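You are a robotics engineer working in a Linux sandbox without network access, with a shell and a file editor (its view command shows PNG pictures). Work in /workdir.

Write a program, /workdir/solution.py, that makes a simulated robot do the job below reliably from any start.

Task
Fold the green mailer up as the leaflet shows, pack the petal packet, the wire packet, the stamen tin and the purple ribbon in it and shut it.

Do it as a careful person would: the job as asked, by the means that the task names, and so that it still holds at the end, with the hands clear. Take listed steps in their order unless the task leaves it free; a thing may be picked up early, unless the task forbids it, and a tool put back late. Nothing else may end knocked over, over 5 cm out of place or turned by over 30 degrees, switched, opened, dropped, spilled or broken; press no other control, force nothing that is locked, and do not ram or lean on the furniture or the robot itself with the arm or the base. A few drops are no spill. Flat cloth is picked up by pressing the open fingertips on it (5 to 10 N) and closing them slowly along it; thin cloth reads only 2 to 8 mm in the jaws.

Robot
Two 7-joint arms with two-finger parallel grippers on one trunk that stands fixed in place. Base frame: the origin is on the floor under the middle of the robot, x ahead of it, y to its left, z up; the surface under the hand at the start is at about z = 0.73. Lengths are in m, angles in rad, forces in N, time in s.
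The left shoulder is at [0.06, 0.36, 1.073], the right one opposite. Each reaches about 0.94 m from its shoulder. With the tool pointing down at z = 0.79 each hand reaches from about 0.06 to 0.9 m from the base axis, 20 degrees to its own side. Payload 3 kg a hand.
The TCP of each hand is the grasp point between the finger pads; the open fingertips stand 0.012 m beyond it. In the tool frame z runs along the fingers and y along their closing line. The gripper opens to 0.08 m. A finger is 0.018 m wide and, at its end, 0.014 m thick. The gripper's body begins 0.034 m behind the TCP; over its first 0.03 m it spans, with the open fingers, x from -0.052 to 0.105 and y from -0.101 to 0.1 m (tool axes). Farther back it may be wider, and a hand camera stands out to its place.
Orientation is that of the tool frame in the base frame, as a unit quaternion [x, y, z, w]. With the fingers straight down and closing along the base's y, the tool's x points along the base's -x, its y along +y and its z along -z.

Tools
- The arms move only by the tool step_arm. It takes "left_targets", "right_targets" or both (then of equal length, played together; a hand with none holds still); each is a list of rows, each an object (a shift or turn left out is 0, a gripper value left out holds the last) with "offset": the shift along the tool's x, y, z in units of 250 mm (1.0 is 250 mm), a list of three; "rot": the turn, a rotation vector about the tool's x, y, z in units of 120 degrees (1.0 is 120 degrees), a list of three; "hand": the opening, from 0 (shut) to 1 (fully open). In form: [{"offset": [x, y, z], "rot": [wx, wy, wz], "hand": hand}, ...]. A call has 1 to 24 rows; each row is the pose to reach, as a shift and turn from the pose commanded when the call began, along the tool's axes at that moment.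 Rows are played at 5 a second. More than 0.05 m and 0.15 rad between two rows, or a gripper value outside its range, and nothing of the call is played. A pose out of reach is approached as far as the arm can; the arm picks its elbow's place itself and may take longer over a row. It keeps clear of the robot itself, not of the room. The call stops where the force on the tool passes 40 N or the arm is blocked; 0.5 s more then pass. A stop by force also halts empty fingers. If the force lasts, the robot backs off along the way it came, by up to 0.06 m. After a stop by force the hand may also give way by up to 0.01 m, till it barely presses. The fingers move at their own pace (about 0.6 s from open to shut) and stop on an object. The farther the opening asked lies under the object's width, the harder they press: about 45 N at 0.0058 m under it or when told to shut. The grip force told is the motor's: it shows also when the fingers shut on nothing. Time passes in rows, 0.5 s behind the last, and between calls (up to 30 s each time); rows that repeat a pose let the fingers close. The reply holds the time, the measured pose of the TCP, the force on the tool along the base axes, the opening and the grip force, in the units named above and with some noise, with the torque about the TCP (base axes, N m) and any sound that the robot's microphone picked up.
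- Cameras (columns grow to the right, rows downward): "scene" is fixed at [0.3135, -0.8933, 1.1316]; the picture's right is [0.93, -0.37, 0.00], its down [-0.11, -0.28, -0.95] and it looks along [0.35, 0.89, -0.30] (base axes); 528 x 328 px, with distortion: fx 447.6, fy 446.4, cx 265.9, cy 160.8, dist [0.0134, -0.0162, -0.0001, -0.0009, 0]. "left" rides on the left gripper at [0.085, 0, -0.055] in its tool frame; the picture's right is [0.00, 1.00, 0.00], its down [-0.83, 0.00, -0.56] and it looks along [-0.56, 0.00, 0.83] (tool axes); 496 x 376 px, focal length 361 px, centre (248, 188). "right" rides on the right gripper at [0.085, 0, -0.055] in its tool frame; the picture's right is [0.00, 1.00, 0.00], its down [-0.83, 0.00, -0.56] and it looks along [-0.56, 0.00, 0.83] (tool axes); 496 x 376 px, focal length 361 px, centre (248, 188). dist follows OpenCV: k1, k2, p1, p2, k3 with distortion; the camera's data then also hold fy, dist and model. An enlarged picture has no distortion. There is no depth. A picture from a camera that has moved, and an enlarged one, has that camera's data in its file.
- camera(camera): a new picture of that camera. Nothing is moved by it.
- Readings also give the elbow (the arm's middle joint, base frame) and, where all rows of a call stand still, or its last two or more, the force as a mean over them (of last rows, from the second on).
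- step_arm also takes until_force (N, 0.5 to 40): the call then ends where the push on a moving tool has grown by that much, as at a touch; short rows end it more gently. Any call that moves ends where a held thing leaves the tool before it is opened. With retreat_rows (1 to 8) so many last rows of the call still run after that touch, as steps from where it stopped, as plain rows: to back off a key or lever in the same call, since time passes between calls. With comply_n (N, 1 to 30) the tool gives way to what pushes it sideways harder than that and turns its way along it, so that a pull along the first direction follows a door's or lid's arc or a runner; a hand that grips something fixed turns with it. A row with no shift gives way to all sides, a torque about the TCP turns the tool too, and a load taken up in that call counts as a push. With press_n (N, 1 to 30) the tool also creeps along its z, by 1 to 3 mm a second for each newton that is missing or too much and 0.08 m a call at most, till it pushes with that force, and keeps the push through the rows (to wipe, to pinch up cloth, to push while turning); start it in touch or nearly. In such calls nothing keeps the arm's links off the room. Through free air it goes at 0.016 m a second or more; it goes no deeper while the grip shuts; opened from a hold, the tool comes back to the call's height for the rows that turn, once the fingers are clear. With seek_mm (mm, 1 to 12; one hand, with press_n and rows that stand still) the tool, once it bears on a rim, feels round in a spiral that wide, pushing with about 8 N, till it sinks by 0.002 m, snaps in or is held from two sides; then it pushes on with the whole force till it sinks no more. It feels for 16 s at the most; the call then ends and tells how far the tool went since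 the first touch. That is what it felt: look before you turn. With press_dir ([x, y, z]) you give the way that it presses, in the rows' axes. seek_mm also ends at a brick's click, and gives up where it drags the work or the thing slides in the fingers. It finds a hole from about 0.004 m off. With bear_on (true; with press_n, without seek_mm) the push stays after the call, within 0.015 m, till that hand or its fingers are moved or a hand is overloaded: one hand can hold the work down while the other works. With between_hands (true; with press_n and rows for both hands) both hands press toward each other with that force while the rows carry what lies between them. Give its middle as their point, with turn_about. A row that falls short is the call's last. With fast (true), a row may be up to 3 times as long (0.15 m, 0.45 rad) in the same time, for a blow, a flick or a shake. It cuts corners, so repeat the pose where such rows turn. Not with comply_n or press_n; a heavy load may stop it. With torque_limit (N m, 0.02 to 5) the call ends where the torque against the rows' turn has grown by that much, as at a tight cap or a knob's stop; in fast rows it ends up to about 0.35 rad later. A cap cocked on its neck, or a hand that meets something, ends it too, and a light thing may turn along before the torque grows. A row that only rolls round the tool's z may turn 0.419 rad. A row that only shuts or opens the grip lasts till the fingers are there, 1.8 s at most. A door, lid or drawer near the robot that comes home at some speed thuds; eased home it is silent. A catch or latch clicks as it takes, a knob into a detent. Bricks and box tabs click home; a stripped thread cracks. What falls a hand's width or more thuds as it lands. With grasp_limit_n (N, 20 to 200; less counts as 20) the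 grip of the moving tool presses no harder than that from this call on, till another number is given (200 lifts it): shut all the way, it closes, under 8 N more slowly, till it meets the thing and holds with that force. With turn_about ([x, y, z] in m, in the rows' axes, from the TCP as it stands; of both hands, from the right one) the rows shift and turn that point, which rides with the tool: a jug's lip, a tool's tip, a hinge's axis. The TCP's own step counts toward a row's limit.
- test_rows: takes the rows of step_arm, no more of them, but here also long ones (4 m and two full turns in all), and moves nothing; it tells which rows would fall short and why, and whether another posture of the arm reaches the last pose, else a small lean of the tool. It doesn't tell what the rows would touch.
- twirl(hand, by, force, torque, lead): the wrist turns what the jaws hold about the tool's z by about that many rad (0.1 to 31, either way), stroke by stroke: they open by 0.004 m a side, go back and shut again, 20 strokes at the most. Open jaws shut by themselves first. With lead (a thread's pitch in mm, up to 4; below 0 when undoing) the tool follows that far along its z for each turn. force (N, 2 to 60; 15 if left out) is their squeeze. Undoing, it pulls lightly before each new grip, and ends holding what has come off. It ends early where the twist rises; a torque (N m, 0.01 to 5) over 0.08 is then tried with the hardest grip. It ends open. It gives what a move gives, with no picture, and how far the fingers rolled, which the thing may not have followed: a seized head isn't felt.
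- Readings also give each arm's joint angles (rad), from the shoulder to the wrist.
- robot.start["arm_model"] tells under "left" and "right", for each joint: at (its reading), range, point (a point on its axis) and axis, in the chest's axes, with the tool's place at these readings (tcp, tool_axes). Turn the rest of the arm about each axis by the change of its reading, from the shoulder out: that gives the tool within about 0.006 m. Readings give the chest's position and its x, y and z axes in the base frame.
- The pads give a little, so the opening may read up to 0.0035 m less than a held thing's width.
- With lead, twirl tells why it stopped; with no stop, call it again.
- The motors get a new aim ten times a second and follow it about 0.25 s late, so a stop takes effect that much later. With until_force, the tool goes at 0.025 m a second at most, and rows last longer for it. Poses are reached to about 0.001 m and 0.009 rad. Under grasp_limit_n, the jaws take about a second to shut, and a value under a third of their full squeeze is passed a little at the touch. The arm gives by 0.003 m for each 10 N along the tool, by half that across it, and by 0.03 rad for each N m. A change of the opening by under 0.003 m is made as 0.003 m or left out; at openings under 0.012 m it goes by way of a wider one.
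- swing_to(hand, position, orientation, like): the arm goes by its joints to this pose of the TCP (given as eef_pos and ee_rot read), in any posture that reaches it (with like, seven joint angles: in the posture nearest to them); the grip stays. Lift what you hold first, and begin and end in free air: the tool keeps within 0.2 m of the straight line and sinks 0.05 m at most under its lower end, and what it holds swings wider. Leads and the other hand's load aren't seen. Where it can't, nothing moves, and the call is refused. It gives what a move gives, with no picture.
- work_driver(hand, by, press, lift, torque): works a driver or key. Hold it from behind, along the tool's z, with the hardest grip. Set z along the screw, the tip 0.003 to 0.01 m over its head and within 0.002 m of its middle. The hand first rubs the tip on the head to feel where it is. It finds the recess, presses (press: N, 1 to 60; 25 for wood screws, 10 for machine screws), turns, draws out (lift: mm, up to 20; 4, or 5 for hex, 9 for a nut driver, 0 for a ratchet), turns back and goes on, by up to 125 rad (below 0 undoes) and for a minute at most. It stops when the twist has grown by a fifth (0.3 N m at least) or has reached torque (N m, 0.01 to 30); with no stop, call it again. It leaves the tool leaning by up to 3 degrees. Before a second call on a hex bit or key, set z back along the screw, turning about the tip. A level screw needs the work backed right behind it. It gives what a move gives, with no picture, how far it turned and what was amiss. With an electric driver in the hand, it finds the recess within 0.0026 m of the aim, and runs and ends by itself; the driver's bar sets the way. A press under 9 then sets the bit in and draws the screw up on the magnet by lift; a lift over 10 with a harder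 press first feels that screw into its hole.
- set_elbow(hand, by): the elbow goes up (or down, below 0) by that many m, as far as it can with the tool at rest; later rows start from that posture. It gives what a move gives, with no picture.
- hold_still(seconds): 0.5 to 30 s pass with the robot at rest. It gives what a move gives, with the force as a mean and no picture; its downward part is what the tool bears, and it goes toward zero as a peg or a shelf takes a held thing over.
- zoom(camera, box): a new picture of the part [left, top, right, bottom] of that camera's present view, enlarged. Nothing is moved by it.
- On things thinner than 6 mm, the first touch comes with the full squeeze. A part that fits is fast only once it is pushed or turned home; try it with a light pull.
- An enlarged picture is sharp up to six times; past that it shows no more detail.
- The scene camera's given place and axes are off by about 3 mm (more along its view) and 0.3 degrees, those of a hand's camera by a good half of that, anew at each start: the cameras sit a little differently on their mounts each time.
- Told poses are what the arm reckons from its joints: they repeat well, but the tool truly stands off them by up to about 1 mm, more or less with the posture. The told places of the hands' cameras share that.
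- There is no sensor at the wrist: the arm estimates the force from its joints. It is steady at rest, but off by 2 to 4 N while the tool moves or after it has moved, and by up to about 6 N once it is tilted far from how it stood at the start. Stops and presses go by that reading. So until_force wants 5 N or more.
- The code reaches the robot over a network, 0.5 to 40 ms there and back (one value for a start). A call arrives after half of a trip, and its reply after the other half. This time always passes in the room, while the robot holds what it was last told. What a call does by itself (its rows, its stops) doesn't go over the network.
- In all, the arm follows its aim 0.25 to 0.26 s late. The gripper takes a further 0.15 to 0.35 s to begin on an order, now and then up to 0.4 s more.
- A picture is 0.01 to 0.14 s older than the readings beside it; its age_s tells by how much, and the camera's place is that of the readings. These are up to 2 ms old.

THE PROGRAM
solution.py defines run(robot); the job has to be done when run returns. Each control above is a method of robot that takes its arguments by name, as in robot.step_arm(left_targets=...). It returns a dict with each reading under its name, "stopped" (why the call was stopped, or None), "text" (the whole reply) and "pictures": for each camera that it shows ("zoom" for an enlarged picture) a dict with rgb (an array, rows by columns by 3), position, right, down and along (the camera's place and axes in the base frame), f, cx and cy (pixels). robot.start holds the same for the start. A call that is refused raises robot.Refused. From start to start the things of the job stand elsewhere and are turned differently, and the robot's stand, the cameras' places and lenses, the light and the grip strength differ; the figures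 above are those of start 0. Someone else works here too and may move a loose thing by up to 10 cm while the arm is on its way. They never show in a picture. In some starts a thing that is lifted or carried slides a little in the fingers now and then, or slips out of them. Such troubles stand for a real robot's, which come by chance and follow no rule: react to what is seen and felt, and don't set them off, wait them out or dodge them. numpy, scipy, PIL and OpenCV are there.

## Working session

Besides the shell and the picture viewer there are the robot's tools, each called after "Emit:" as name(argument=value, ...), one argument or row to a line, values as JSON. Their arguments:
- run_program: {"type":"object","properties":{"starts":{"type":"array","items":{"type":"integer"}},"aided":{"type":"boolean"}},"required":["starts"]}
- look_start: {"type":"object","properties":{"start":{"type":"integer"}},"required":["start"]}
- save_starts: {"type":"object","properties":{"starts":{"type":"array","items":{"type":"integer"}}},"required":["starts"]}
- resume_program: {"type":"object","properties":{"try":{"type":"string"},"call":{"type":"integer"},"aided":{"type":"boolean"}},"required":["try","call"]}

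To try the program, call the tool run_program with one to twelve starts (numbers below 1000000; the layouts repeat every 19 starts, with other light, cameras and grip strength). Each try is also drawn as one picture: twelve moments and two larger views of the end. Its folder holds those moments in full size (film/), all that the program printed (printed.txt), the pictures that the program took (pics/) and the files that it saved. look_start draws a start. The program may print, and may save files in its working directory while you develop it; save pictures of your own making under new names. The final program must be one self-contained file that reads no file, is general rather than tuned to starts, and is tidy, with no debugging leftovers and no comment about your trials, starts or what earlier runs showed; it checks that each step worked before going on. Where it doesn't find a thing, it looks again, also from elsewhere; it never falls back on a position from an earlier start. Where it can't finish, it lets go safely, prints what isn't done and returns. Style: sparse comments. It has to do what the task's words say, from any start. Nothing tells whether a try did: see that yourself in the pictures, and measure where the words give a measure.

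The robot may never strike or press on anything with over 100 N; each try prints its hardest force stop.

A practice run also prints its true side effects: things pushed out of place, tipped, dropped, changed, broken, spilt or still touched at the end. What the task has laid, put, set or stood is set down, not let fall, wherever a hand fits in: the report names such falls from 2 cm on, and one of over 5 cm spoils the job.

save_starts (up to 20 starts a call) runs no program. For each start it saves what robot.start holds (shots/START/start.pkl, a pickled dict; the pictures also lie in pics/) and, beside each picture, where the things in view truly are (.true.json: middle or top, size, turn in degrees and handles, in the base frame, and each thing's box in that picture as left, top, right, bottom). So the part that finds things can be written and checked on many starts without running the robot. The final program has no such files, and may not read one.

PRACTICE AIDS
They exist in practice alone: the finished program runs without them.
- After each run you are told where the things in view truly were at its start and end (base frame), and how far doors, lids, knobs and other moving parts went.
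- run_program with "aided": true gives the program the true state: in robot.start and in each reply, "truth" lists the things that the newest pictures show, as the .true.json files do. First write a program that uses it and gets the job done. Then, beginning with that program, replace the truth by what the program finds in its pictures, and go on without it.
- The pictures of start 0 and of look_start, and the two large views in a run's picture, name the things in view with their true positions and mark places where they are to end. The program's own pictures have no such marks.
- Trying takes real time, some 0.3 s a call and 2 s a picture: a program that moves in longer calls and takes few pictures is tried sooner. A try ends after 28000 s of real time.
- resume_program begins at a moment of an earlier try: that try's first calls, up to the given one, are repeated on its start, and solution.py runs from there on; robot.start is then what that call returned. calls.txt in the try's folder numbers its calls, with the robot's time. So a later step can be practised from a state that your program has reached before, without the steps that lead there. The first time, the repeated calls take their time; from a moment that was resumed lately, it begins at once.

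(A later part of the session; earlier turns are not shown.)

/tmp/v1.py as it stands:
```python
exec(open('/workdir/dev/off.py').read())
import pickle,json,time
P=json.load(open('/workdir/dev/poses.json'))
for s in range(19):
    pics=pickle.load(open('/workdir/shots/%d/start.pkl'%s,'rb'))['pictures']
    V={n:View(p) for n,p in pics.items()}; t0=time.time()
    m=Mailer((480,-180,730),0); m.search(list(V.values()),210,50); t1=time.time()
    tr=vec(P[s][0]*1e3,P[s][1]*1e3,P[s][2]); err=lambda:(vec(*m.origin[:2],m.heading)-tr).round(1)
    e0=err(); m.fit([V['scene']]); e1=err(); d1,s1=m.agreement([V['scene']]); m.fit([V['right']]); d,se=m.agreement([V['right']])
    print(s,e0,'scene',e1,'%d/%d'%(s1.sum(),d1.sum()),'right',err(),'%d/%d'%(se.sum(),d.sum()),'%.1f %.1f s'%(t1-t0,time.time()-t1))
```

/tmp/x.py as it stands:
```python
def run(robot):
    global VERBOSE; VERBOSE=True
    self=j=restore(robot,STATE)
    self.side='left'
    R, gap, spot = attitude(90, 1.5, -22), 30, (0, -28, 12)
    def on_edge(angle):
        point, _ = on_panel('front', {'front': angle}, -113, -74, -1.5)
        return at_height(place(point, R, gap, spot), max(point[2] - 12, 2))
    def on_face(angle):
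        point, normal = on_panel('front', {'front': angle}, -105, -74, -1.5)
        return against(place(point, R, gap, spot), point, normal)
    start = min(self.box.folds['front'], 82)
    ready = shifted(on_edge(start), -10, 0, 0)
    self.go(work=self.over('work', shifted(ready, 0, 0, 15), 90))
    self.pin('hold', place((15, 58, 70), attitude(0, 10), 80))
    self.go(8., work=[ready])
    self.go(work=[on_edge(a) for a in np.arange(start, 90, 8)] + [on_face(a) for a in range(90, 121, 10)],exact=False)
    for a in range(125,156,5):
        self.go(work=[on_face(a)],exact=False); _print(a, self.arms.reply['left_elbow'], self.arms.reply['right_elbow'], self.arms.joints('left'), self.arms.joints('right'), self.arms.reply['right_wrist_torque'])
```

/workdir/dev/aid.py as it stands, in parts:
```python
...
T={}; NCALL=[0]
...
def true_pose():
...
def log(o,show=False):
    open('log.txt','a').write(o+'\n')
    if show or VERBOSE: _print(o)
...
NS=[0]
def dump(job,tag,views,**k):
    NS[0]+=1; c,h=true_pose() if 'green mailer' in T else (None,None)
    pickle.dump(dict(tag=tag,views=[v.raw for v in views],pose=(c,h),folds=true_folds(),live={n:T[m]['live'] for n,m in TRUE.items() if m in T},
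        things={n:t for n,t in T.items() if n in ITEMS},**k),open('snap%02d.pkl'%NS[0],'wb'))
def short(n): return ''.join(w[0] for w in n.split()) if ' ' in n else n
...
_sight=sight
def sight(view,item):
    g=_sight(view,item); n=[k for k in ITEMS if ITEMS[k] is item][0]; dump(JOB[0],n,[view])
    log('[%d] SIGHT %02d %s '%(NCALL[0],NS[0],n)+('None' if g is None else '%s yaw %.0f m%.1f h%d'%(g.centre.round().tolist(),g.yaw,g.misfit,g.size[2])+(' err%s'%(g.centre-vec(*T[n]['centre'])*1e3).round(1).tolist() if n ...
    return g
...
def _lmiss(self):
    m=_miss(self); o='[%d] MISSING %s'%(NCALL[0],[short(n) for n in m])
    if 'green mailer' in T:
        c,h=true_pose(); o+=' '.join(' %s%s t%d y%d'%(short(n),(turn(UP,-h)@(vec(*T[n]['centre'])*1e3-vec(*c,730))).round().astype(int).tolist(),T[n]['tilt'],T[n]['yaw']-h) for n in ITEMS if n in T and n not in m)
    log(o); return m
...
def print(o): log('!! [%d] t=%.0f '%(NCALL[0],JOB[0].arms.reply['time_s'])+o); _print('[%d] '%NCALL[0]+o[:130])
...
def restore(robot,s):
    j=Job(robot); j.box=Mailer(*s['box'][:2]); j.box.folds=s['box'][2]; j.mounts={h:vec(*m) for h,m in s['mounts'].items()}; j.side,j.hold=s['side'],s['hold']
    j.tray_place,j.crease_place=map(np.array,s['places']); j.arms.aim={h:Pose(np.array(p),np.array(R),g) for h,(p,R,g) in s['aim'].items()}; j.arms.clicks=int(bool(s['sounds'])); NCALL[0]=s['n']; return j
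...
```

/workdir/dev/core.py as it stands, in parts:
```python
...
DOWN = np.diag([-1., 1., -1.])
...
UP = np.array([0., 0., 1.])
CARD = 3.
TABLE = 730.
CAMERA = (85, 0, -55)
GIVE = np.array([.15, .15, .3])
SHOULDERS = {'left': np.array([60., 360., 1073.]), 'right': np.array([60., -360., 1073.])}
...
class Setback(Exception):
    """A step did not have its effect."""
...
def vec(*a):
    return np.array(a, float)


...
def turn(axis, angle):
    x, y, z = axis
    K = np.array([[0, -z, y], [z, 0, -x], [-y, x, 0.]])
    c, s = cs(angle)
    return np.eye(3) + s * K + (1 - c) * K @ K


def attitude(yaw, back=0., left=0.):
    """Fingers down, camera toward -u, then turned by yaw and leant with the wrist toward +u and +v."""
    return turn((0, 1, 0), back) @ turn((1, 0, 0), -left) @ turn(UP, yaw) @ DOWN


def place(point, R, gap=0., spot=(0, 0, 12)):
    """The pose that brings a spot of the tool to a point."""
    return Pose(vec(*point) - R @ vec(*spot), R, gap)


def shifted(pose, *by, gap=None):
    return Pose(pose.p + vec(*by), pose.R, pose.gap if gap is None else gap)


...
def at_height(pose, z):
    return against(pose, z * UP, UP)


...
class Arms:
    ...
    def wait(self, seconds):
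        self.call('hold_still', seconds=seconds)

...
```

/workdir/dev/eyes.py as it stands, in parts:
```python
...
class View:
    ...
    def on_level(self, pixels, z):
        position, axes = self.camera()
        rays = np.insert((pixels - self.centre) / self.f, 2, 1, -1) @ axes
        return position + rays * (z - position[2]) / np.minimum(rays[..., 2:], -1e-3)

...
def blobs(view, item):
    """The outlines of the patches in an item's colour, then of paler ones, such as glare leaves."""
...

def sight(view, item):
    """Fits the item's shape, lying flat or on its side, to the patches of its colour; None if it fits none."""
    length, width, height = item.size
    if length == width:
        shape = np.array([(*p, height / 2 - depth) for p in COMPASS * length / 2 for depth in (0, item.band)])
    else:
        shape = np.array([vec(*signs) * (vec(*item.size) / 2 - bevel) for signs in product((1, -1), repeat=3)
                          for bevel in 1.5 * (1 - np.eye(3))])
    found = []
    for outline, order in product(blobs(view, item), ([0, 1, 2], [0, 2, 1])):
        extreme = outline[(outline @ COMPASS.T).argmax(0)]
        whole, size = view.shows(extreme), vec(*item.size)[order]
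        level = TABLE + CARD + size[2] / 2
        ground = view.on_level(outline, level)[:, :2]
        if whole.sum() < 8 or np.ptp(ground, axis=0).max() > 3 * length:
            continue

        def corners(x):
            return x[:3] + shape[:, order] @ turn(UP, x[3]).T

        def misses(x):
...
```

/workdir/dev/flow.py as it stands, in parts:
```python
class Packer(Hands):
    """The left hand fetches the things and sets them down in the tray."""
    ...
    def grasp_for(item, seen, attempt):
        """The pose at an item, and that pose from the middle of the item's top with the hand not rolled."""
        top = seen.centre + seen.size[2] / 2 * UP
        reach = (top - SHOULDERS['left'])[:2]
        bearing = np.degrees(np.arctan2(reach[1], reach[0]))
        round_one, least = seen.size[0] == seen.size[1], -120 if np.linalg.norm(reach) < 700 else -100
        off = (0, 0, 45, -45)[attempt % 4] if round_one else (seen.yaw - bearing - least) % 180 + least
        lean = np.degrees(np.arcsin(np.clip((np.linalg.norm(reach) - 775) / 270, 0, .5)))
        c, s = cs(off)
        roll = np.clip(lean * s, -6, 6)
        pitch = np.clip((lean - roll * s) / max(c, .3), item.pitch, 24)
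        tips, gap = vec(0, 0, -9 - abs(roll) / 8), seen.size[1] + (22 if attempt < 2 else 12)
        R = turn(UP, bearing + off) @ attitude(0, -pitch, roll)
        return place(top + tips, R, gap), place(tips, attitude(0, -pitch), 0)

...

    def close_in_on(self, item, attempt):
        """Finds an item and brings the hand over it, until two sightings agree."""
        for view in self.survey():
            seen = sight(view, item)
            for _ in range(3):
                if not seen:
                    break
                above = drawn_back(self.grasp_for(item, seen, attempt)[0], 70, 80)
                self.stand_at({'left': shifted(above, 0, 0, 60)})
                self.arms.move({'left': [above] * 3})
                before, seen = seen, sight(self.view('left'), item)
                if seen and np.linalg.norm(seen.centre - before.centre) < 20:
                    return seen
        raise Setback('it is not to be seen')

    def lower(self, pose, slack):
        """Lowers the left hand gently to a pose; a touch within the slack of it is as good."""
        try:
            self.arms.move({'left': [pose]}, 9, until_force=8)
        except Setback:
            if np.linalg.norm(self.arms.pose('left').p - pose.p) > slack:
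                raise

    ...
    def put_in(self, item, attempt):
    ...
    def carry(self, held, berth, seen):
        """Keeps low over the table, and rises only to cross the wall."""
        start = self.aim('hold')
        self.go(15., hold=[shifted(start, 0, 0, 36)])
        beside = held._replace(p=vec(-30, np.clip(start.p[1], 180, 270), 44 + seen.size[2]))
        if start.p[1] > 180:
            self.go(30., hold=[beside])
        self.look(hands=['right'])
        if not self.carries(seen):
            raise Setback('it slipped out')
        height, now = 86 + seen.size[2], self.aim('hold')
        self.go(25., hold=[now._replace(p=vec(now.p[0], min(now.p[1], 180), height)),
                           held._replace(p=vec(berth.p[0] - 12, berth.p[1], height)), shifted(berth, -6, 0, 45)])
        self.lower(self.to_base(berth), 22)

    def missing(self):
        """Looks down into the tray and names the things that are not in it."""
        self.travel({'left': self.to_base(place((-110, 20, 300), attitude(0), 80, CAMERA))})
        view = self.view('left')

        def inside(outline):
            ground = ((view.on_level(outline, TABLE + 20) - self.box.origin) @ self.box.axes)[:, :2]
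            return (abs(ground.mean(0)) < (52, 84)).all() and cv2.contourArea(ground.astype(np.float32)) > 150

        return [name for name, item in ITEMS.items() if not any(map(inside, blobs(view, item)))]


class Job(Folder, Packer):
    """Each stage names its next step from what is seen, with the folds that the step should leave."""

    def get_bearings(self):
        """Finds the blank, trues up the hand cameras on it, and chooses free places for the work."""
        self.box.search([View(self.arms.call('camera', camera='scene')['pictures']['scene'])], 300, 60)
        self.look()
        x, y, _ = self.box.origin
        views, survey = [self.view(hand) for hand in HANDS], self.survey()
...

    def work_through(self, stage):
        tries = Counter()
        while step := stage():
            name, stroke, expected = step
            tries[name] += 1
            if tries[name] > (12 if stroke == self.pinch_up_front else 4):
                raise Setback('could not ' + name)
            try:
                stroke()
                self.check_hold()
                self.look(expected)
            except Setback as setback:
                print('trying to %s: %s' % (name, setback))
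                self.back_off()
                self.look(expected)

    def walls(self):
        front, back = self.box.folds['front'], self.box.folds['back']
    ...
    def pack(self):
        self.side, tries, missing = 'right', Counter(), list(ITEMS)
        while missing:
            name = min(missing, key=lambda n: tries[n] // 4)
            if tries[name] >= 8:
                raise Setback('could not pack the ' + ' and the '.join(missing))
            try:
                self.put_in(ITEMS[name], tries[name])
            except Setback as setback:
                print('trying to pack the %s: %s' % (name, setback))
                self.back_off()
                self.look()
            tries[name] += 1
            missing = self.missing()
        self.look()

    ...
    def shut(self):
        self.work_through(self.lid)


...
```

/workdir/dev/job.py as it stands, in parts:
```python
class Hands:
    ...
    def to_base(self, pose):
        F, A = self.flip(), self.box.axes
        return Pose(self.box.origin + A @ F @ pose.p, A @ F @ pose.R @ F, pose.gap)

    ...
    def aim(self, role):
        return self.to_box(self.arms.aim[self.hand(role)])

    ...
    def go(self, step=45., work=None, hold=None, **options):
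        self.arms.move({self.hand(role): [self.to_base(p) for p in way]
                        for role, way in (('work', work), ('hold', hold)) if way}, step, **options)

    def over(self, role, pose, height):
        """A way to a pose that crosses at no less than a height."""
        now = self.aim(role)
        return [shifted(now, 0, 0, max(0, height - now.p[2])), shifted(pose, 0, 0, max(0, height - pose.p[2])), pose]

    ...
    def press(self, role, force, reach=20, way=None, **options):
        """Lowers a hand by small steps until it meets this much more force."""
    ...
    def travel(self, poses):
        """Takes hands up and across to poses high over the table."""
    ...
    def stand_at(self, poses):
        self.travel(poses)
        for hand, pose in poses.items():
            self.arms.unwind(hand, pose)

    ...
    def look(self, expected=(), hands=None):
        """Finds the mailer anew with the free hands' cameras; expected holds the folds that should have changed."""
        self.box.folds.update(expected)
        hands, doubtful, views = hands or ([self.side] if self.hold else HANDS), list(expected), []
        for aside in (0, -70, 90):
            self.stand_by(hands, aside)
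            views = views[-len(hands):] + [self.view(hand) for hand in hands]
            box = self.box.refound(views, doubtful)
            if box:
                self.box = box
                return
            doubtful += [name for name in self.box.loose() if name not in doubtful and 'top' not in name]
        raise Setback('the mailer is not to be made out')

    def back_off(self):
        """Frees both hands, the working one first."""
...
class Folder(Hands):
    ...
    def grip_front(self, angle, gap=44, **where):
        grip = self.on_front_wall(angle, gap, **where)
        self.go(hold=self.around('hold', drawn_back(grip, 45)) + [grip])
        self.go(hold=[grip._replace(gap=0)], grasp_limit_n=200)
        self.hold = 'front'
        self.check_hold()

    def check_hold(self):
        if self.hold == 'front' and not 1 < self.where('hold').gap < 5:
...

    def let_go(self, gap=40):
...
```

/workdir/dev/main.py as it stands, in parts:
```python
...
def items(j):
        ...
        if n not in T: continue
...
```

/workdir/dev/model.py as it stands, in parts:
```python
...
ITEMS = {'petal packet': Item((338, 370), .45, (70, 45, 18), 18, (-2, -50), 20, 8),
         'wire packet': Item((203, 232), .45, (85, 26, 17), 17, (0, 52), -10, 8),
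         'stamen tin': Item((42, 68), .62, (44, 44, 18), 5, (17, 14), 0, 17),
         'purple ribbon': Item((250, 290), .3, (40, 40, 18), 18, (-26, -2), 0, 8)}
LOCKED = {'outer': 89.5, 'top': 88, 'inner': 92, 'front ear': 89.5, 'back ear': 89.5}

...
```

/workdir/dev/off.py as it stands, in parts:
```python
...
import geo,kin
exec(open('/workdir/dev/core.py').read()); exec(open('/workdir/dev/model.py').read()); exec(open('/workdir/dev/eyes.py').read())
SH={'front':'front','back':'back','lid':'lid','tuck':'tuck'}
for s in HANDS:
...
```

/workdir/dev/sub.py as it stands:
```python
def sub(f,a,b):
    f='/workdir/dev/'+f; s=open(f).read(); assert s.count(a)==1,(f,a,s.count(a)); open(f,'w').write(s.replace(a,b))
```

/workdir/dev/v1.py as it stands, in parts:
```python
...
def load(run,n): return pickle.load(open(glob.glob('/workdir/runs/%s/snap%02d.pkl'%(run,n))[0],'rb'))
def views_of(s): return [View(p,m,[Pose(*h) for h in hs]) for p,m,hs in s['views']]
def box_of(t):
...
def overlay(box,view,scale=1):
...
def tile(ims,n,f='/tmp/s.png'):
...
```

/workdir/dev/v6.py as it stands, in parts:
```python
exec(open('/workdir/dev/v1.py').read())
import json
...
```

```bash
cd /workdir && cp -r dev /tmp/dev_087 && python3 - <<'E'
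exec(open('/workdir/dev/sub.py').read())
sub('core.py',"TABLE = 730.\n","TABLE = 730.\nWALL = 58.\n")
sub('eyes.py',"def sight(view, item):","def sight(view, item, rest=TABLE):")
sub('eyes.py',"level = TABLE + CARD + size[2] / 2","level = rest + CARD + size[2] / 2")
sub('flow.py',"""        off = (0, 0, 45, -45)[attempt % 4] if round_one else (seen.yaw - bearing - least) % 180 + least
""","""        off = (0, 0, 45, -45)[attempt % 4] if round_one else (seen.yaw - bearing - least) % 180 + least
        if round_one and top[2] > TABLE + WALL:
            off = -bearing
""")
sub('flow.py',"""    def close_in_on(self, item, attempt):""","""    def perched(self, view, item):
        \"\"\"The item, if it lies on top of the tray's left wall.\"\"\"
        seen = sight(view, item, TABLE + WALL)
        if seen and (abs((seen.centre - self.box.origin) @ self.box.axes - (0, 92, 0))[:2] < (60, 16)).all():
            return seen

    def close_in_on(self, item, attempt):""")
sub('flow.py',"""            seen = sight(view, item)
            for _""","""            seen = self.perched(view, item) or sight(view, item)
            for _""")
sub('flow.py',"""                before, seen = seen, sight(self.view('left'), item)
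""","""                view = self.view('left')
                before, seen = seen, self.perched(view, item) or sight(view, item)
""")
sub('flow.py',"""        self.go(25., hold=[now._replace(p=vec(now.p[0], min(now.p[1], 180), height)),
                           held._replace(p=vec(berth.p[0] - 12, berth.p[1], height)), shifted(berth, -6, 0, 45)])
""","""        self.go(25., hold=[now._replace(p=vec(-12, min(now.p[1], 180), height)),
                           held._replace(p=vec(-8, berth.p[1], height)), shifted(berth, -4, 0, 45)])
""")
s=open('/workdir/dev/flow.py').read(); a=s.index('    def missing(self):'); b=s.index('class Job(')
s=s[:a]+'''    def look_down(self):
        self.stand_at({'left': self.to_base(place((-60, 55, 335), attitude(0, 14), 80, CAMERA))})
        return self.view('left')

    def patch(self, view, item, within):
        """The item's outline in the mailer's frame, if its middle lies within these bounds."""
        for outline in blobs(view, item):
            ground = ((view.on_level(outline, TABLE + 20) - self.box.origin) @ self.box.axes)[:, :2]
            if (abs(ground.mean(0)) < within).all() and cv2.contourArea(ground.astype(np.float32)) > 150:
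                return ground

    def missing(self):
        view = self.look_down()
        return [name for name, item in ITEMS.items() if self.patch(view, item, INSIDE) is None]

    def draw_clear(self, item):
        """A thing that has fallen by a wall, inside or out, is drawn away from it with the shut fingertips."""
        for _ in range(3):
            view = self.look_down()
            patch = self.patch(view, item, (150, 205))
            if patch is None or self.perched(view, item):
                return
            middle = patch.mean(0)
            if (abs(middle) < INSIDE).all():
                by, lean = np.maximum((-47, -73) - patch.min(0), 0) + np.minimum((55, 73) - patch.max(0), 0), 0
            else:
                by, lean = vec(0, 230 - middle[1]), 25
            if np.linalg.norm(by) < 5:
                return
            above = place((*(middle + 3 * np.sign(by)), 66), attitude(0, -8, lean))
            self.go(hold=self.over('hold', above, 130))
            self.lower(self.to_base(at_height(above, 12)), 54)
            self.press('hold', 4, way=-UP)
            self.go(12., hold=[shifted(self.aim('hold'), *by, 0)])
            self.go(hold=[shifted(self.aim('hold'), -10, 0, 110)])
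            self.look()


'''+s[b:]
open('/workdir/dev/flow.py','w').write(s)
sub('model.py',"LOCKED = {","INSIDE = (52, 84)\nLOCKED = {")
sub('flow.py',"""    def work_through(self, stage):""","""    def manages(self, name, stroke, expected=()):
        \"\"\"Tries a step; after a setback, frees the hands and finds the mailer anew.\"\"\"
        try:
            stroke()
            return True
        except Setback as setback:
            print('trying to %s: %s' % (name, setback))
            self.back_off()
            self.look(expected)

    def work_through(self, stage):""")
sub('flow.py',"""            try:
                stroke()
                self.check_hold()
                self.look(expected)
            except Setback as setback:
                print('trying to %s: %s' % (name, setback))
                self.back_off()
                self.look(expected)
""","""            if self.manages(name, stroke, expected):
                self.manages(name, lambda: self.look(expected), expected)
""")
sub('job.py',"""        self.box.folds.update(expected)
""","""        self.check_hold()
        self.box.folds.update(expected)
""")
sub('flow.py',"""            try:
                self.put_in(ITEMS[name], tries[name])
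            except Setback as setback:
                print('trying to pack the %s: %s' % (name, setback))
                self.back_off()
                self.look()
""","""            if not self.manages('pack the ' + name, lambda: self.put_in(ITEMS[name], tries[name])):
                self.manages('free the ' + name, lambda: self.draw_clear(ITEMS[name]))
""")
sub('aid.py',"""def sight(view,item):
    g=_sight(view,item);""","""def sight(view,item,*a):
    g=_sight(view,item,*a)
    if a and g is None: return
    """.rstrip(' ')+"   ")
E
grep -n -A5 '^def sight' dev/aid.py; cat > /tmp/drop.py <<'E'
DROPS=@D@
_carry=Packer.carry
def _drop(self,held,berth,seen):
    n=[k for k,i in ITEMS.items() if i.size[0]==seen.size[0]][0]
    if not DROPS.get(n): return _carry(self,held,berth,seen)
    v=DROPS[n].pop(0); start=self.aim('hold')
    self.go(hold=[shifted(start,0,0,36),held._replace(p=vec(-30,200,62)),held._replace(p=vec(-12,180,104)),held._replace(p=vec(-10,v,104))])
    self.go(hold=[self.aim('hold')._replace(gap=80)]*4); self.arms.wait(1)
    self.go(hold=[shifted(self.aim('hold'),-20,0,110)])
    raise Setback('staged drop at %d'%v)
Packer.carry=_drop
_ld=Packer.look_down
def _lld(self):
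    v=_ld(self); c,h=true_pose(); dump(self,'down',[v],box=(self.box.origin.copy(),self.box.heading,dict(self.box.folds)))
    log('[%d] DOWN %d'%(NCALL[0],NS[0])+''.join(' %s%s t%d y%d'%(short(n),(turn(UP,-h)@(vec(*T[n]['centre'])*1e3-vec(*c,730))).round().astype(int).tolist(),T[n]['tilt'],T[n]['yaw']-h) for n in ITEMS if n in T and T[n]['live']).replace(', ',',')+' box(%.0f,%.0f,%.0f)'%(*c,h))
    return v
Packer.look_down=_lld
def run(robot):
    j=restore(robot,STATE); j.let_go(); j.look(); j.pack(); j.shut()
E
mk(){ sed "s/@D@/$1/" /tmp/drop.py > /tmp/x.py; dev/b 087_start57 199 /tmp/x.py; }; mk "{'petal packet':[125,100],'wire packet':[112,92],'stamen tin':[108,92],'purple ribbon':[104,80]}"
```

```text
109:def sight(view,item,*a):
110-    g=_sight(view,item,*a)
111-    if a and g is None: return
112-    n=[k for k in ITEMS if ITEMS[k] is item][0]; dump(JOB[0],n,[view])
113-    log('[%d] SIGHT %02d %s '%(NCALL[0],NS[0],n)+('None' if g is None else '%s yaw %.0f m%.1f h%d'%(g.centre.round().tolist(),g.yaw,g.misfit,g.size[2])+(' err%s'%(g.centre-vec(*T[n]['centre'])*1e3).round(1).tolist() if n in T else '')))
114-    return g
```

Emit:
resume_program(
  try="087_start57",
  call=199,
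  aided=true,
)

```text
start 57: the program crashed; ended at 1281 s after 725 calls; force stops 0; side effects: parcel tin was dropped, not set down; stamen tin was let fall 6 cm into its place; picture: runs/088_start57/film.png
truly, at the start (base frame, m): green mailer middle [0.522, -0.161, 0.731], turned -87.0 degrees; petal packet middle [0.67, 0.237, 0.745], turned 120.0 degrees; green mailer inside top [0.526, -0.161, 0.733], turned -87.0 degrees; wire packet middle [0.743, 0.28, 0.744], turned 120.0 degrees; stamen tin middle [0.741, 0.116, 0.745], turned 30.0 degrees; purple ribbon middle [0.814, 0.159, 0.745], turned -150.0 degrees; green mailer back wall middle [0.608, -0.156, 0.731], turned to -0.0 degrees (shut 90.0, open 0.0); green mailer lid middle [0.691, -0.151, 0.731], turned to -0.0 degrees (shut 90.0, open 0.0); green mailer left back ear middle [0.599, -0.039, 0.731], turned to 0.0 degrees (shut 90.0, open 0.0); green mailer left lid wing middle [0.686, -0.046, 0.731], turned to 0.0 degrees (shut 90.0, open 0.0); green mailer right back ear middle [0.613, -0.273, 0.731], turned to 0.0 degrees (shut 90.0, open 0.0); green mailer right lid wing middle [0.698, -0.257, 0.731], turned to 0.0 degrees (shut 90.0, open 0.0); green mailer left outer wall middle [0.515, -0.037, 0.731], turned to -0.0 degrees (shut 90.0, open 0.0); green mailer tuck flap middle [0.771, -0.147, 0.731], turned to -0.0 degrees (shut 90.0, open 0.0); green mailer right outer wall middle [0.529, -0.286, 0.731], turned to -0.0 degrees (shut 90.0, open 0.0); green mailer left wall top middle [0.513, -0.004, 0.731], turned to 0.0 degrees (shut 90.0, open 0.0)
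truly, at the end (base frame, m): green mailer middle [0.576, -0.346, 0.731], turned -124.0 degrees; petal packet middle [0.556, -0.388, 0.742], turned 143.0 degrees; green mailer inside top [0.58, -0.348, 0.733], turned -124.0 degrees; wire packet middle [0.565, -0.026, 0.738], turned 166.0 degrees; stamen tin middle [0.642, -0.221, 0.739], turned 131.0 degrees; purple ribbon middle [0.611, -0.239, 0.749], turned 146.0 degrees; green mailer left wall top middle [0.628, -0.269, 0.789], turned to 93.4 degrees (shut 90.0, open 0.0); green mailer left front ear middle [0.602, -0.252, 0.759], turned to 89.5 degrees (shut 90.0, open 0.0); green mailer left outer wall middle [0.63, -0.267, 0.761], turned to 89.5 degrees (shut 90.0, open 0.0); green mailer left inner wall middle [0.626, -0.273, 0.761], turned to 85.8 degrees (shut 90.0, open 0.0); green mailer left lid wing middle [0.664, -0.278, 0.841], turned to 0.3 degrees (shut 90.0, open 0.0); green mailer front wall middle [0.529, -0.314, 0.76], turned to 89.4 degrees (shut 90.0, open 0.0); green mailer lid middle [0.605, -0.366, 0.84], turned to 22.2 degrees (shut 90.0, open 0.0); green mailer back wall middle [0.623, -0.378, 0.761], turned to 90.4 degrees (shut 90.0, open 0.0); green mailer tuck flap middle [0.58, -0.348, 0.914], turned to -0.9 degrees (shut 90.0, open 0.0); green mailer right inner wall middle [0.526, -0.419, 0.761], turned to 91.2 degrees (shut 90.0, open 0.0)
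truly, parts that move: green mailer back wall turns from 90 (shut) to 0 (open) degrees: -0 at the start, -0 to 159.8 on the way, 90.4 at the end; green mailer lid turns from 90 (shut) to 0 (open) degrees: -0 at the start, -4 to 48.9 on the way, 22.2 at the end; green mailer left back ear turns from 90 (shut) to 0 (open) degrees: 0 at the start, -70.3 to 157.6 on the way, 89.5 at the end; green mailer left lid wing turns from 90 (shut) to 0 (open) degrees: 0 at the start, -1.5 to 0.6 on the way, 0.3 at the end; green mailer right back ear turns from 90 (shut) to 0 (open) degrees: 0 at the start, -70.3 to 156.7 on the way, 89.5 at the end; green mailer right lid wing turns from 90 (shut) to 0 (open) degrees: 0 at the start, -1.4 to 0.8 on the way, -0.9 at the end; green mailer left outer wall turns from 90 (shut) to 0 (open) degrees: -0 at the start, -0 to 90 on the way, 89.5 at the end; green mailer tuck flap turns from 90 (shut) to 0 (open) degrees: -0 at the start, -11.8 to 0.7 on the way, -0.9 at the end
589] trying to pack the stamen tin: it is not to be seen
[619] trying to pack the stamen tin: it is not to be seen
[649] trying to pack the purple ribbon: staged drop at 104
[728] trying to pack the purple ribbon: staged drop at 80
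[804] trying to pack the purple ribbon: a hand was stopped: stopped in row 2 (left hand): the force on the tool changed by as much as wa
[886] trying to pack the purple ribbon: it is not in the jaws
Traceback (most recent call last):
  File "solution.py", line 1455, in run
    j=restore(robot,STATE); j.let_go(); j.look(); j.pack(); j.shut()
                                                  ~~~~~~^^
  File "solution.py", line 1253, in pack
    self.manages('free the ' + name, lambda: self.draw_clear(ITEMS[name]))
    ~~~~~~~~~~~~^^^^^^^^^^^^^^^^^^^^^^^^^^^^^^^^^^^^^^^^^^^^^^^^^^^^^^^^^^
  File "solution.py", line 1191, in manages
    stroke()
    ~~~~~~^^
  File "solution.py", line 1253, in <lambda>
    self.manages('free the ' + name, lambda: self.draw_clear(ITEMS[name]))
                                             ~~~~~~~~~~~~~~~^^^^^^^^^^^^^
  File "solution.py", line 1157, in draw_clear
    self.press('hold', 4, way=-UP)
    ~~~~~~~~~~^^^^^^^^^^^^^^^^^^^^
  File "solution.py", line 632, in press
    self.go(2., **{role: [shifted(self.aim(role), *(step * way))]}, **options)
    ~~~~~~~^^^^^^^^^^^^^^^^^^^^^^^^^^^^^^^^^^^^^^^^^^^^^^^^^^^^^^^^^^^^^^^^^^^
  File "solution.py", line 605, in go
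    self.arms.move({self.hand(role): [self.to_base(p) for p in way]
    ~~~~~~~~~~~~~~^^^^^^^^^^^^^^^^^^^^^^^^^^^^^^^^^^^^^^^^^^^^^^^^^
  File "solution.py", line 1375, in _logged
    try: _move(self,ways,*a,**k)
         ~~~~~^^^^^^^^^^^^^^^^^^
  File "solution.py", line 191, in move
    reply = self.call('step_arm', **targets, **options)
  File "solution.py", line 1351, in _odd
    r=_call2(self,control,**k)
  File "solution.py", line 1308, in _aided
    if NCALL[0]>900 or self.reply['time_s']>1400: raise RuntimeError('dev budget')
                                                  ^^^^^^^^^^^^^^^^^^^^^^^^^^^^^^^^
RuntimeError: dev budget
```

```bash
cd /workdir && grep -E 'DOWN|^!!|draw_clear|lower|press' runs/088_start57/log.txt | sed 's/ t=[0-9]*//; s/e([^)]*)//g; s/trying to pack the//' | cut -c1-150 | awk 'NR<=75'
```

```text
[213]   lower L[1,0,2] off(-0.4,-0.5,-0.0) 
!! [219]  petal packet: staged drop at 125
[228] DOWN 5 pp[-8,126,9] t0 y-180 wp[236,498,14] t0 y119 st[233,334,15] t0 y29 pr[306,377,15] t0 y-150 box(510,-219,0)
[229]   draw_clear L[1,1,1]w0.0/33N off(-0.7,-0.5,0.1) 
[230]   lower L[1,1,1]w0.0/33N off(-0.7,-0.5,0.1) 
[231]   press L[2,-1,4]w0.0/33N off(-0.7,-0.5,0.1)  TAB 88.8/89.5/88.3 w79.6
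[232]   press L[0,0,8]w0.0/33N off(-0.7,-0.5,0.1)  TAB 88.8/89.5/88.3 w79.6
[233]   draw_clear L[1,-1,0]w0.0/32N off(-0.6,-0.5,0.1) 
[234]   draw_clear L[0,0,-1]w0.0/33N off(-0.6,-0.6,0.2) 
[240] DOWN 7 pp[-9,153,9] t0 y178 wp[236,498,14] t0 y119 st[233,334,15] t0 y29 pr[306,377,15] t0 y-150 box(510,-219,0)
[241]   draw_clear L[1,0,2]w0.0/32N off(-0.6,-0.6,0.1) 
[242]   lower L[1,1,2]w0.0/33N off(-0.6,-0.6,0.1) 
[243]   press L[0,1,6]w0.0/32N off(-0.6,-0.6,0.1)  TAB 88.8/89.5/88.3 w79.6
[244]   draw_clear L[1,-3,5]w0.0/33N off(-0.6,-0.6,0.1) 
[245]   draw_clear L[1,1,0]w0.0/32N off(-0.5,-0.5,0.2) 
[251] DOWN 9 pp[-8,235,9] t0 y-179 wp[236,498,14] t0 y119 st[233,334,15] t0 y29 pr[306,377,15] t0 y-150 box(510,-219,0)
[253] DOWN 10 pp[-8,235,9] t0 y-179 wp[236,498,14] t0 y119 st[233,334,15] t0 y29 pr[306,377,15] t0 y-150 box(510,-219,0)
[261]   lower L[1,1,2] off(-0.6,-0.7,0.1) 
!! [267]  petal packet: staged drop at 100
[274] DOWN 15 box(510,-219,0)
[275]   draw_clear L[0,0,1]w0.0/30N off(-0.2,-0.3,-0.1) 
[276]   lower L[0,0,2]w0.0/28N off(-0.7,-0.7,0.1) 
[277]   press L[0,0,4]w0.0/29N off(-0.7,-0.7,0.1)  TAB 88.8/89.5/88.3 w79.6
[278]   press L[-1,1,8]w0.0/28N off(-0.7,-0.7,0.1)  TAB 88.8/89.5/88.3 w79.6
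[279]   draw_clear L[0,0,0]w0.0/29N off(-0.2,-0.3,-0.1) 
[280]   draw_clear L[2,0,0]w0.0/29N off(-0.2,-0.3,-0.1) 
[286] DOWN 17 box(510,-219,0)
[287]   draw_clear L[2,0,1]w0.0/29N off(-0.3,-0.3,-0.1) 
[288]   lower L[0,1,1]w0.0/29N off(-0.7,-0.7,0.1) 
[289]   press L[0,0,3]w0.0/29N off(-0.7,-0.7,0.1)  TAB 88.8/89.5/88.3 w79.6
[290]   press L[-1,1,7]w0.0/29N off(-0.7,-0.7,0.1)  TAB 88.8/89.5/88.3 w79.6
[291]   draw_clear L[2,-4,6]w0.0/29N off(-0.7,-0.7,0.1) 
[292]   draw_clear L[0,0,-1]w0.0/29N off(-0.7,-0.5,0.2) 
[298] DOWN 19 pp[-13,233,9] t180 y-171 wp[236,498,14] t0 y119 st[233,334,15] t0 y29 pr[306,377,15] t0 y-150 box(510,-219,0)
[300] DOWN 20 pp[-13,233,9] t180 y-171 wp[236,498,14] t0 y119 st[233,334,15] t0 y29 pr[306,377,15] t0 y-150 box(510,-219,0)
[308]   lower L[1,0,0] off(-0.5,-1.0,0.1) 
[316]   lower L[1,0,2]w43.5/26N off(-0.9,0.0,0.2) 
[320] DOWN 25 pp[-1,-50,12] t180 y179 wp[236,498,14] t0 y119 st[233,334,15] t0 y29 pr[306,377,15] t0 y-150 box(510,-219,0)
[330]   lower L[0,0,0] off(-0.9,0.1,0.2) 
!! [336]  wire packet: staged drop at 112
[344] DOWN 30 pp[-1,-50,12] t180 y179 wp[-8,113,8] t0 y179 st[233,334,15] t0 y29 pr[306,377,15] t0 y-150 box(510,-219,0)
[345]   draw_clear L[1,5,25]w0.0/33N off(0.4,0.5,0.3) tilt2 
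[346]   lower L[1,0,2]w0.0/33N off(-20.6,-44.5,-17.1) lid=18 lt=95 li=85
[347]   press L[1,0,4]w0.0/33N off(-20.6,-44.5,-17.1)  TAB 88.8/89.5/88.3 w79.6
[348]   press L[0,1,8]w0.0/32N off(-20.6,-44.5,-17.1)  TAB 88.8/89.5/88.3 w79.6
[349]   draw_clear L[1,-1,0]w0.0/33N off(-20.3,-44.6,-17.0) 
[350]   draw_clear L[0,0,0]w0.0/32N off(-20.3,-44.6,-17.0) 
[358] DOWN 33 pp[17,-41,12] t180 y174 wp[-35,161,8] t0 y-157 st[129,436,15] t0 y47 pr[186,499,15] t0 y-132 box(490,-263,-17)
[359]   draw_clear L[0,1,1]w0.0/34N off(0.0,-0.7,-0.0) 
[360]   lower L[0,1,2]w0.0/33N off(0.0,-0.7,-0.0) 
[361]   press L[-1,0,4]w0.0/33N off(0.0,-0.7,-0.0)  TAB 88.8/89.5/88.3 w79.6
[362]   press L[-2,1,8]w0.0/32N off(0.0,-0.7,-0.0)  TAB 88.8/89.5/88.3 w79.6
[363]   draw_clear L[1,-1,0]w0.0/34N off(-0.0,-0.7,0.0) 
[364]   draw_clear L[1,0,0]w0.0/33N off(0.2,-0.7,0.1) 
[370] DOWN 35 pp[17,-41,12] t180 y174 wp[-31,169,8] t0 y-156 st[129,436,15] t0 y47 pr[186,499,15] t0 y-132 box(490,-263,-17)
[371]   draw_clear L[-1,1,1]w0.0/33N off(0.0,-0.7,-0.0) 
[372]   lower L[1,1,0]w0.0/33N off(-0.0,-0.8,-0.1) 
[373]   press L[0,1,3]w0.0/33N off(-0.0,-0.8,-0.1)  TAB 88.8/89.5/88.3 w79.6
[374]   press L[-1,1,7]w0.0/33N off(-0.0,-0.8,-0.1)  TAB 88.8/89.5/88.3 w79.6
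[375]   draw_clear L[0,-1,1]w0.0/33N off(-0.0,-0.8,-0.1) 
[376]   draw_clear L[1,2,-1]w0.0/33N off(0.2,-0.7,0.1) 
[382] DOWN 37 pp[17,-41,12] t180 y174 wp[-29,176,8] t0 y-154 st[129,436,15] t0 y47 pr[186,499,15] t0 y-132 box(490,-263,-17)
[392]   lower L[1,1,2] off(-0.0,-1.0,-0.4) 
!! [392]  wire packet: a hand was stopped: stopped in row 3 (left hand): the force on the tool changed by as much as was asked; the c
[399] DOWN 43 pp[17,-41,12] t180 y174 wp[-30,176,8] t0 y-154 st[126,437,15] t0 y47 pr[183,500,15] t0 y-132 box(490,-263,-17)
[400]   draw_clear L[1,1,1]w0.0/33N off(-0.5,-0.9,-0.3) 
[401]   lower L[1,2,1]w0.0/33N off(-0.4,-1.0,-0.2) 
[402]   press L[0,2,3]w0.0/33N off(-0.4,-1.0,-0.2)  TAB 88.8/89.5/88.3 w79.6
[403]   press L[-1,2,8]w0.0/33N off(-0.4,-1.0,-0.2)  TAB 88.8/89.5/88.3 w79.6
[404]   draw_clear L[1,0,0]w0.0/33N off(-0.4,-1.0,-0.2) 
[405]   draw_clear L[1,0,-2]w0.0/33N off(-0.5,-1.0,-0.3) 
[410] DOWN 45 pp[17,-41,12] t180 y174 wp[-26,187,8] t0 y-153 st[126,437,15] t0 y47 pr[183,500,15] t0 y-132 box(490,-263,-17)
[411]   draw_clear L[1,1,0]w0.0/33N off(-0.3,-1.2,-0.3) 
[412]   lower L[1,0,0]w0.0/33N off(-0.3,-1.2,-0.3) 
[413]   press L[0,0,2]w0.0/33N off(-0.3,-1.2,-0.3)  TAB 88.8/89.5/88.3 w79.6
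```

```bash
cd /workdir && cat > dev/v8.py <<'E'
exec(open('/workdir/dev/v1.py').read())
ims=[]
for n in map(int,sys.argv[2:]):
    s=load(sys.argv[1],n); v=views_of(s)[0]; b=box_of(s['box']); im=overlay(None,v); o=''
    for name,item in ITEMS.items():
        for k,out in enumerate(blobs(v,item)):
            g=((v.on_level(out,TABLE+20)-b.origin)@b.axes)[:,:2]; cv2.polylines(im,[out.astype(np.int32)],True,(255,255,255))
            if k<2: o+=' %s%s/%d'%(name[:2],np.r_[g.min(0),g.max(0)].round().astype(int).tolist(),cv2.contourArea(g.astype(np.float32)))
    print(n,o.replace(', ',',')); ims.append(im)
tile(ims,3)
E
grep DOWN runs/088_start57/log.txt | sed -n '18,60p' | sed 's/pp\[[^]]*\] t[0-9]* y[-0-9]*//; s/wp\[[^]]*\] t[0-9]* y[-0-9]*//' | cut -c1-100 | head -24;  python3 dev/v8.py 088_start57 5 15 30
```

```text
[456] DOWN 54   st[111,453,15] t0 y48 pr[166,517,15] t0 y-131 box(490,-277,-19)
[474] DOWN 56 box(548,-261,-34)
[478] DOWN 57 box(548,-261,-34)
[507] DOWN 62   st[-82,492,15] t0 y59 pr[-40,565,15] t0 y-120 box(568,-352,-30)
[514] DOWN 63   st[-82,492,15] t0 y59 pr[-40,565,15] t0 y-120 box(568,-352,-30)
[539] DOWN 68   st[-6,132,9] t180 y164 pr[-40,565,15] t0 y-120 box(568,-351,-30)
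[546] DOWN 69   st[-6,132,9] t180 y164 pr[-40,565,15] t0 y-120 box(568,-351,-30)
[569] DOWN 77   st[-6,132,9] t180 y164 pr[-40,565,15] t0 y-120 box(568,-351,-30)
[576] DOWN 78   st[-6,132,9] t180 y164 pr[-40,565,15] t0 y-120 box(568,-351,-30)
[599] DOWN 86   st[-6,132,9] t180 y164 pr[-40,565,15] t0 y-120 box(568,-351,-30)
[606] DOWN 87   st[-6,132,9] t180 y164 pr[-40,565,15] t0 y-120 box(568,-351,-30)
[629] DOWN 95   st[-6,132,9] t180 y164 pr[-40,565,15] t0 y-120 box(568,-351,-30)
[636] DOWN 96   st[-6,132,9] t180 y164 pr[-40,565,15] t0 y-120 box(568,-351,-30)
[661] DOWN 101   st[-9,134,9] t180 y165 pr[-45,117,19] t90 y-147 box(567,-354,-31)
[678] DOWN 103   st[-6,136,9] t180 y163 pr[-56,148,9] t180 y-127 box(567,-354,-31)
[694] DOWN 106   st[-6,136,9] t180 y163 pr[-55,151,9] t180 y-127 box(567,-354,-31)
[710] DOWN 109   st[-6,136,9] t180 y163 pr[-53,154,9] t180 y-122 box(567,-354,-31)
[741] DOWN 116   st[-10,148,9] t180 y164 pr[-25,119,19] t90 y173 box(564,-364,-32)
[758] DOWN 118   st[-9,154,9] t180 y161 pr[-25,119,19] t90 y172 box(564,-364,-32)
[775] DOWN 120   st[-9,154,9] t180 y161 pr[-25,119,19] t90 y171 box(564,-364,-32)
[792] DOWN 122   st[-9,154,9] t180 y161 pr[-25,118,19] t90 y171 box(564,-364,-32)
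[816] DOWN 128   st[-18,138,9] t180 y166 pr[-31,107,19] t90 y179 box(570,-351,-36)
[840] DOWN 130   st[-19,143,9] t180 y166 pr[-30,107,19] t90 y179 box(569,-352,-36)
[856] DOWN 132   st[-21,143,9] t180 y166 pr[-33,107,19] t90 y180 box(570,-353,-36)
5  pe[-12,104,26,146]/885 pe[-43,103,26,147]/1447 st[214,315,238,330]/199 st[216,318,238,330]/153
15  pe[-50,112,23,167]/3048 pe[-51,112,23,167]/3101 st[213,314,240,331]/226 st[216,316,240,331]/179
30  pe[-36,-74,35,-24]/3353 pe[-36,-74,35,-24]/3370 wi[2,103,33,122]/380 wi[-7,103,33,123]/495 st[212,315,237,332]/204 st[216,318,237,332]/153
```

View /tmp/s.png

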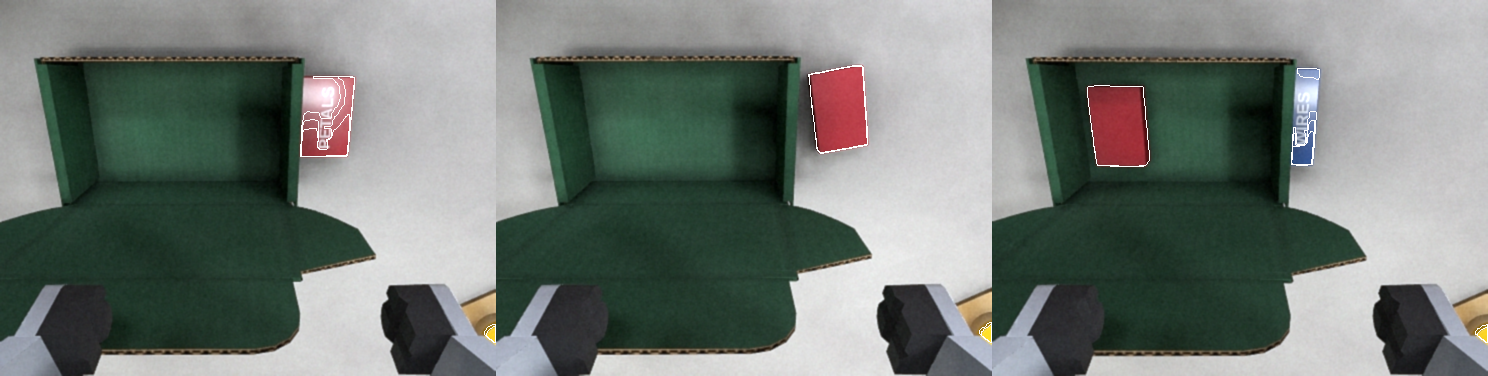

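```bash
cd /workdir && python3 - <<'E'
exec(open('/workdir/dev/sub.py').read())
sub('flow.py',"""    def look_down(self):
        self.stand_at({'left': self.to_base(place((-60, 55, 335), attitude(0, 14), 80, CAMERA))})
""","""    def look_down(self, v):
        self.travel({'left': self.to_base(place((-110, v, 300), attitude(0), 80, CAMERA))})
""")
sub('flow.py',"""        view = self.look_down()
        return [name""","""        view = self.look_down(20)
        return [name""")
s=open('/workdir/dev/flow.py').read(); a=s.index('            view = self.look_down()'); b=s.index('class Job(')
s=s[:a]+'''            view = self.look_down(85)
            patch = self.patch(view, item, (120, 205))
            if patch is None or self.perched(view, item):
                return
            low, high = np.minimum(patch.min(0), patch.max(0) - item.size[1]), patch.max(0)
            middle = (low + high) / 2
            if middle[1] < 92:
                by = np.maximum((-46, -73) - low, 0) + np.minimum((55, 73) - high, 0)
                above = place((*middle.clip((-42, -62), (5, 62)), 66), attitude(0, -8))
            else:
                by = vec(0, 230 - middle[1])
                above = place((*middle.clip((-120, 114), (5, 205)), 66), attitude(0, -8, 25))
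            if np.linalg.norm(by) < 5:
                return
            self.go(hold=self.over('hold', above, 130))
            self.lower(self.to_base(at_height(above, 12)), 54)
            self.press('hold', 12, way=-UP)
            self.go(12., hold=[shifted(self.aim('hold'), *by, 0)])
            self.go(hold=[shifted(self.aim('hold'), -10, 0, 110)])
            self.look()


'''+s[b:]
open('/workdir/dev/flow.py','w').write(s)
E
sed -i 's/def _lld(self):/def _lld(self,*a):/; s/v=_ld(self);/v=_ld(self,*a);/' /tmp/drop.py
cat > dev/mkdrop <<'E'
#!/bin/bash
cd /workdir; sed "s/@D@/$1/" /tmp/drop.py > /tmp/x.py; dev/b ${2:-087_start57} ${3:-199} /tmp/x.py
E
cat > dev/dl <<'E'
#!/bin/bash
grep -E "DOWN|^!!${2:+|$2}" /workdir/runs/$1*/log.txt | sed -E 's/ t=[0-9]*//; s/e\([^)]*\)//g; s/trying to pack the//; s/ (pp|wp|st|pr)\[-?[0-9]+,(2[6-9]|[3-9][0-9])[0-9],[0-9]+\] t[0-9]+ y-?[0-9]+//g; s/ TAB.*//' | cut -c1-150
E
chmod +x dev/mkdrop dev/dl; dev/mkdrop "{'petal packet':[120,75],'wire packet':[112,92,76],'stamen tin':[108,92],'purple ribbon':[104,68]}"
```

```text
(no output)
```

Emit:
resume_program(
  try="087_start57",
  call=199,
  aided=true,
)

```text
start 57: the program crashed; ended at 1186 s after 562 calls; force stops 1, the hardest at 40 N; side effects: parcel wires was dropped, not set down; petal packet was let fall 5 cm into its place; wire packet was let fall 8 cm into its place; purple ribbon was let fall 5 cm into its place; picture: runs/089_start57/film.png
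truly, at the start (base frame, m): green mailer middle [0.522, -0.161, 0.731], turned -87.0 degrees; petal packet middle [0.67, 0.237, 0.745], turned 120.0 degrees; green mailer inside top [0.526, -0.161, 0.733], turned -87.0 degrees; wire packet middle [0.743, 0.28, 0.744], turned 120.0 degrees; stamen tin middle [0.741, 0.116, 0.745], turned 30.0 degrees; purple ribbon middle [0.814, 0.159, 0.745], turned -150.0 degrees; green mailer back wall middle [0.608, -0.156, 0.731], turned to -0.0 degrees (shut 90.0, open 0.0); green mailer lid middle [0.691, -0.151, 0.731], turned to -0.0 degrees (shut 90.0, open 0.0); green mailer left back ear middle [0.599, -0.039, 0.731], turned to 0.0 degrees (shut 90.0, open 0.0); green mailer left lid wing middle [0.686, -0.046, 0.731], turned to 0.0 degrees (shut 90.0, open 0.0); green mailer right back ear middle [0.613, -0.273, 0.731], turned to 0.0 degrees (shut 90.0, open 0.0); green mailer right lid wing middle [0.698, -0.257, 0.731], turned to 0.0 degrees (shut 90.0, open 0.0); green mailer left outer wall middle [0.515, -0.037, 0.731], turned to -0.0 degrees (shut 90.0, open 0.0); green mailer tuck flap middle [0.771, -0.147, 0.731], turned to -0.0 degrees (shut 90.0, open 0.0); green mailer right outer wall middle [0.529, -0.286, 0.731], turned to -0.0 degrees (shut 90.0, open 0.0); green mailer left wall top middle [0.513, -0.004, 0.731], turned to 0.0 degrees (shut 90.0, open 0.0)
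truly, at the end (base frame, m): green mailer middle [0.507, -0.248, 0.731], turned -90.0 degrees; petal packet middle [0.498, -0.19, 0.755], turned 179.0 degrees; green mailer inside top [0.511, -0.248, 0.733], turned -90.0 degrees; wire packet middle [0.502, -0.171, 0.746], turned 180.0 degrees; stamen tin middle [0.511, -0.051, 0.739], turned -42.0 degrees; purple ribbon middle [0.508, -0.18, 0.787], turned -155.0 degrees; green mailer tuck flap middle [0.56, -0.248, 0.925], turned to 0.1 degrees (shut 90.0, open 0.0); green mailer lid middle [0.563, -0.248, 0.844], turned to 2.1 degrees (shut 90.0, open 0.0); green mailer left lid wing middle [0.562, -0.142, 0.845], turned to 1.5 degrees (shut 90.0, open 0.0); green mailer right lid wing middle [0.562, -0.354, 0.845], turned to 0.1 degrees (shut 90.0, open 0.0); green mailer left wall top middle [0.507, -0.155, 0.789], turned to 93.2 degrees (shut 90.0, open 0.0); green mailer front wall middle [0.45, -0.248, 0.76], turned to 89.4 degrees (shut 90.0, open 0.0); green mailer right wall top middle [0.507, -0.341, 0.79], turned to 88.3 degrees (shut 90.0, open 0.0); green mailer left inner wall middle [0.507, -0.159, 0.761], turned to 86.1 degrees (shut 90.0, open 0.0); green mailer left front ear middle [0.476, -0.155, 0.759], turned to 89.5 degrees (shut 90.0, open 0.0); green mailer left outer wall middle [0.507, -0.152, 0.761], turned to 89.5 degrees (shut 90.0, open 0.0)
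truly, parts that move: green mailer back wall turns from 90 (shut) to 0 (open) degrees: -0 at the start, -0 to 89.7 on the way, 89.7 at the end; green mailer lid turns from 90 (shut) to 0 (open) degrees: -0 at the start, -0 to 2.1 on the way, 2.1 at the end; green mailer left back ear turns from 90 (shut) to 0 (open) degrees: 0 at the start, 0 to 90.2 on the way, 89.5 at the end; green mailer left lid wing turns from 90 (shut) to 0 (open) degrees: 0 at the start, 0 to 1.5 on the way, 1.5 at the end; green mailer right back ear turns from 90 (shut) to 0 (open) degrees: 0 at the start, 0 to 89.5 on the way, 89.5 at the end; green mailer right lid wing turns from 90 (shut) to 0 (open) degrees: 0 at the start, 0 to 0.1 on the way, 0.1 at the end; green mailer left outer wall turns from 90 (shut) to 0 (open) degrees: -0 at the start, -0 to 90.4 on the way, 89.5 at the end; green mailer tuck flap turns from 90 (shut) to 0 (open) degrees: -0 at the start, -0 to 0.1 on the way, 0.1 at the end
[219] trying to pack the petal packet: staged drop at 120
[254] trying to pack the petal packet: staged drop at 75
[276] trying to pack the wire packet: staged drop at 112
[329] trying to pack the wire packet: a hand was stopped: stopped in row 3 (left hand): the force on the tool changed by as much as was 
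[375] trying to pack the wire packet: staged drop at 92
[402] trying to pack the wire packet: staged drop at 76
[457] trying to pack the stamen tin: staged drop at 108
[480] trying to pack the stamen tin: it is not to be seen
[500] trying to pack the stamen tin: it is not to be seen
[520] trying to pack the stamen tin: it is not to be seen
[540] trying to pack the purple ribbon: staged drop at 104
[594] trying to pack the purple ribbon: it is not in the jaws
[608] trying to free the purple ribbon: a hand was stopped: stopped in row 4 (left hand): the force on the tool passed its limit at 40 N
[627] trying to pack the purple ribbon: it is not in the jaws
[664] trying to pack the purple ribbon: staged drop at 68
[674] trying to free the purple ribbon: a hand was stopped: stopped in row 2 (left hand): the force on the tool changed by as much as wa
[694] trying to pack the stamen tin: it is not to be seen
[714] trying to pack the stamen tin: it is not to be seen
[734] trying to pack the stamen tin: it is not to be seen
[754] trying to pack the stamen tin: it is not to be seen
Traceback (most recent call last):
  File "solution.py", line 1457, in run
    j=restore(robot,STATE); j.let_go(); j.look(); j.pack(); j.shut()
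                                                  ~~~~~~^^
  File "solution.py", line 1253, in pack
    raise Setback('could not pack the ' + ' and the '.join(missing))
<run_path>.Setback: could not pack the stamen tin
```

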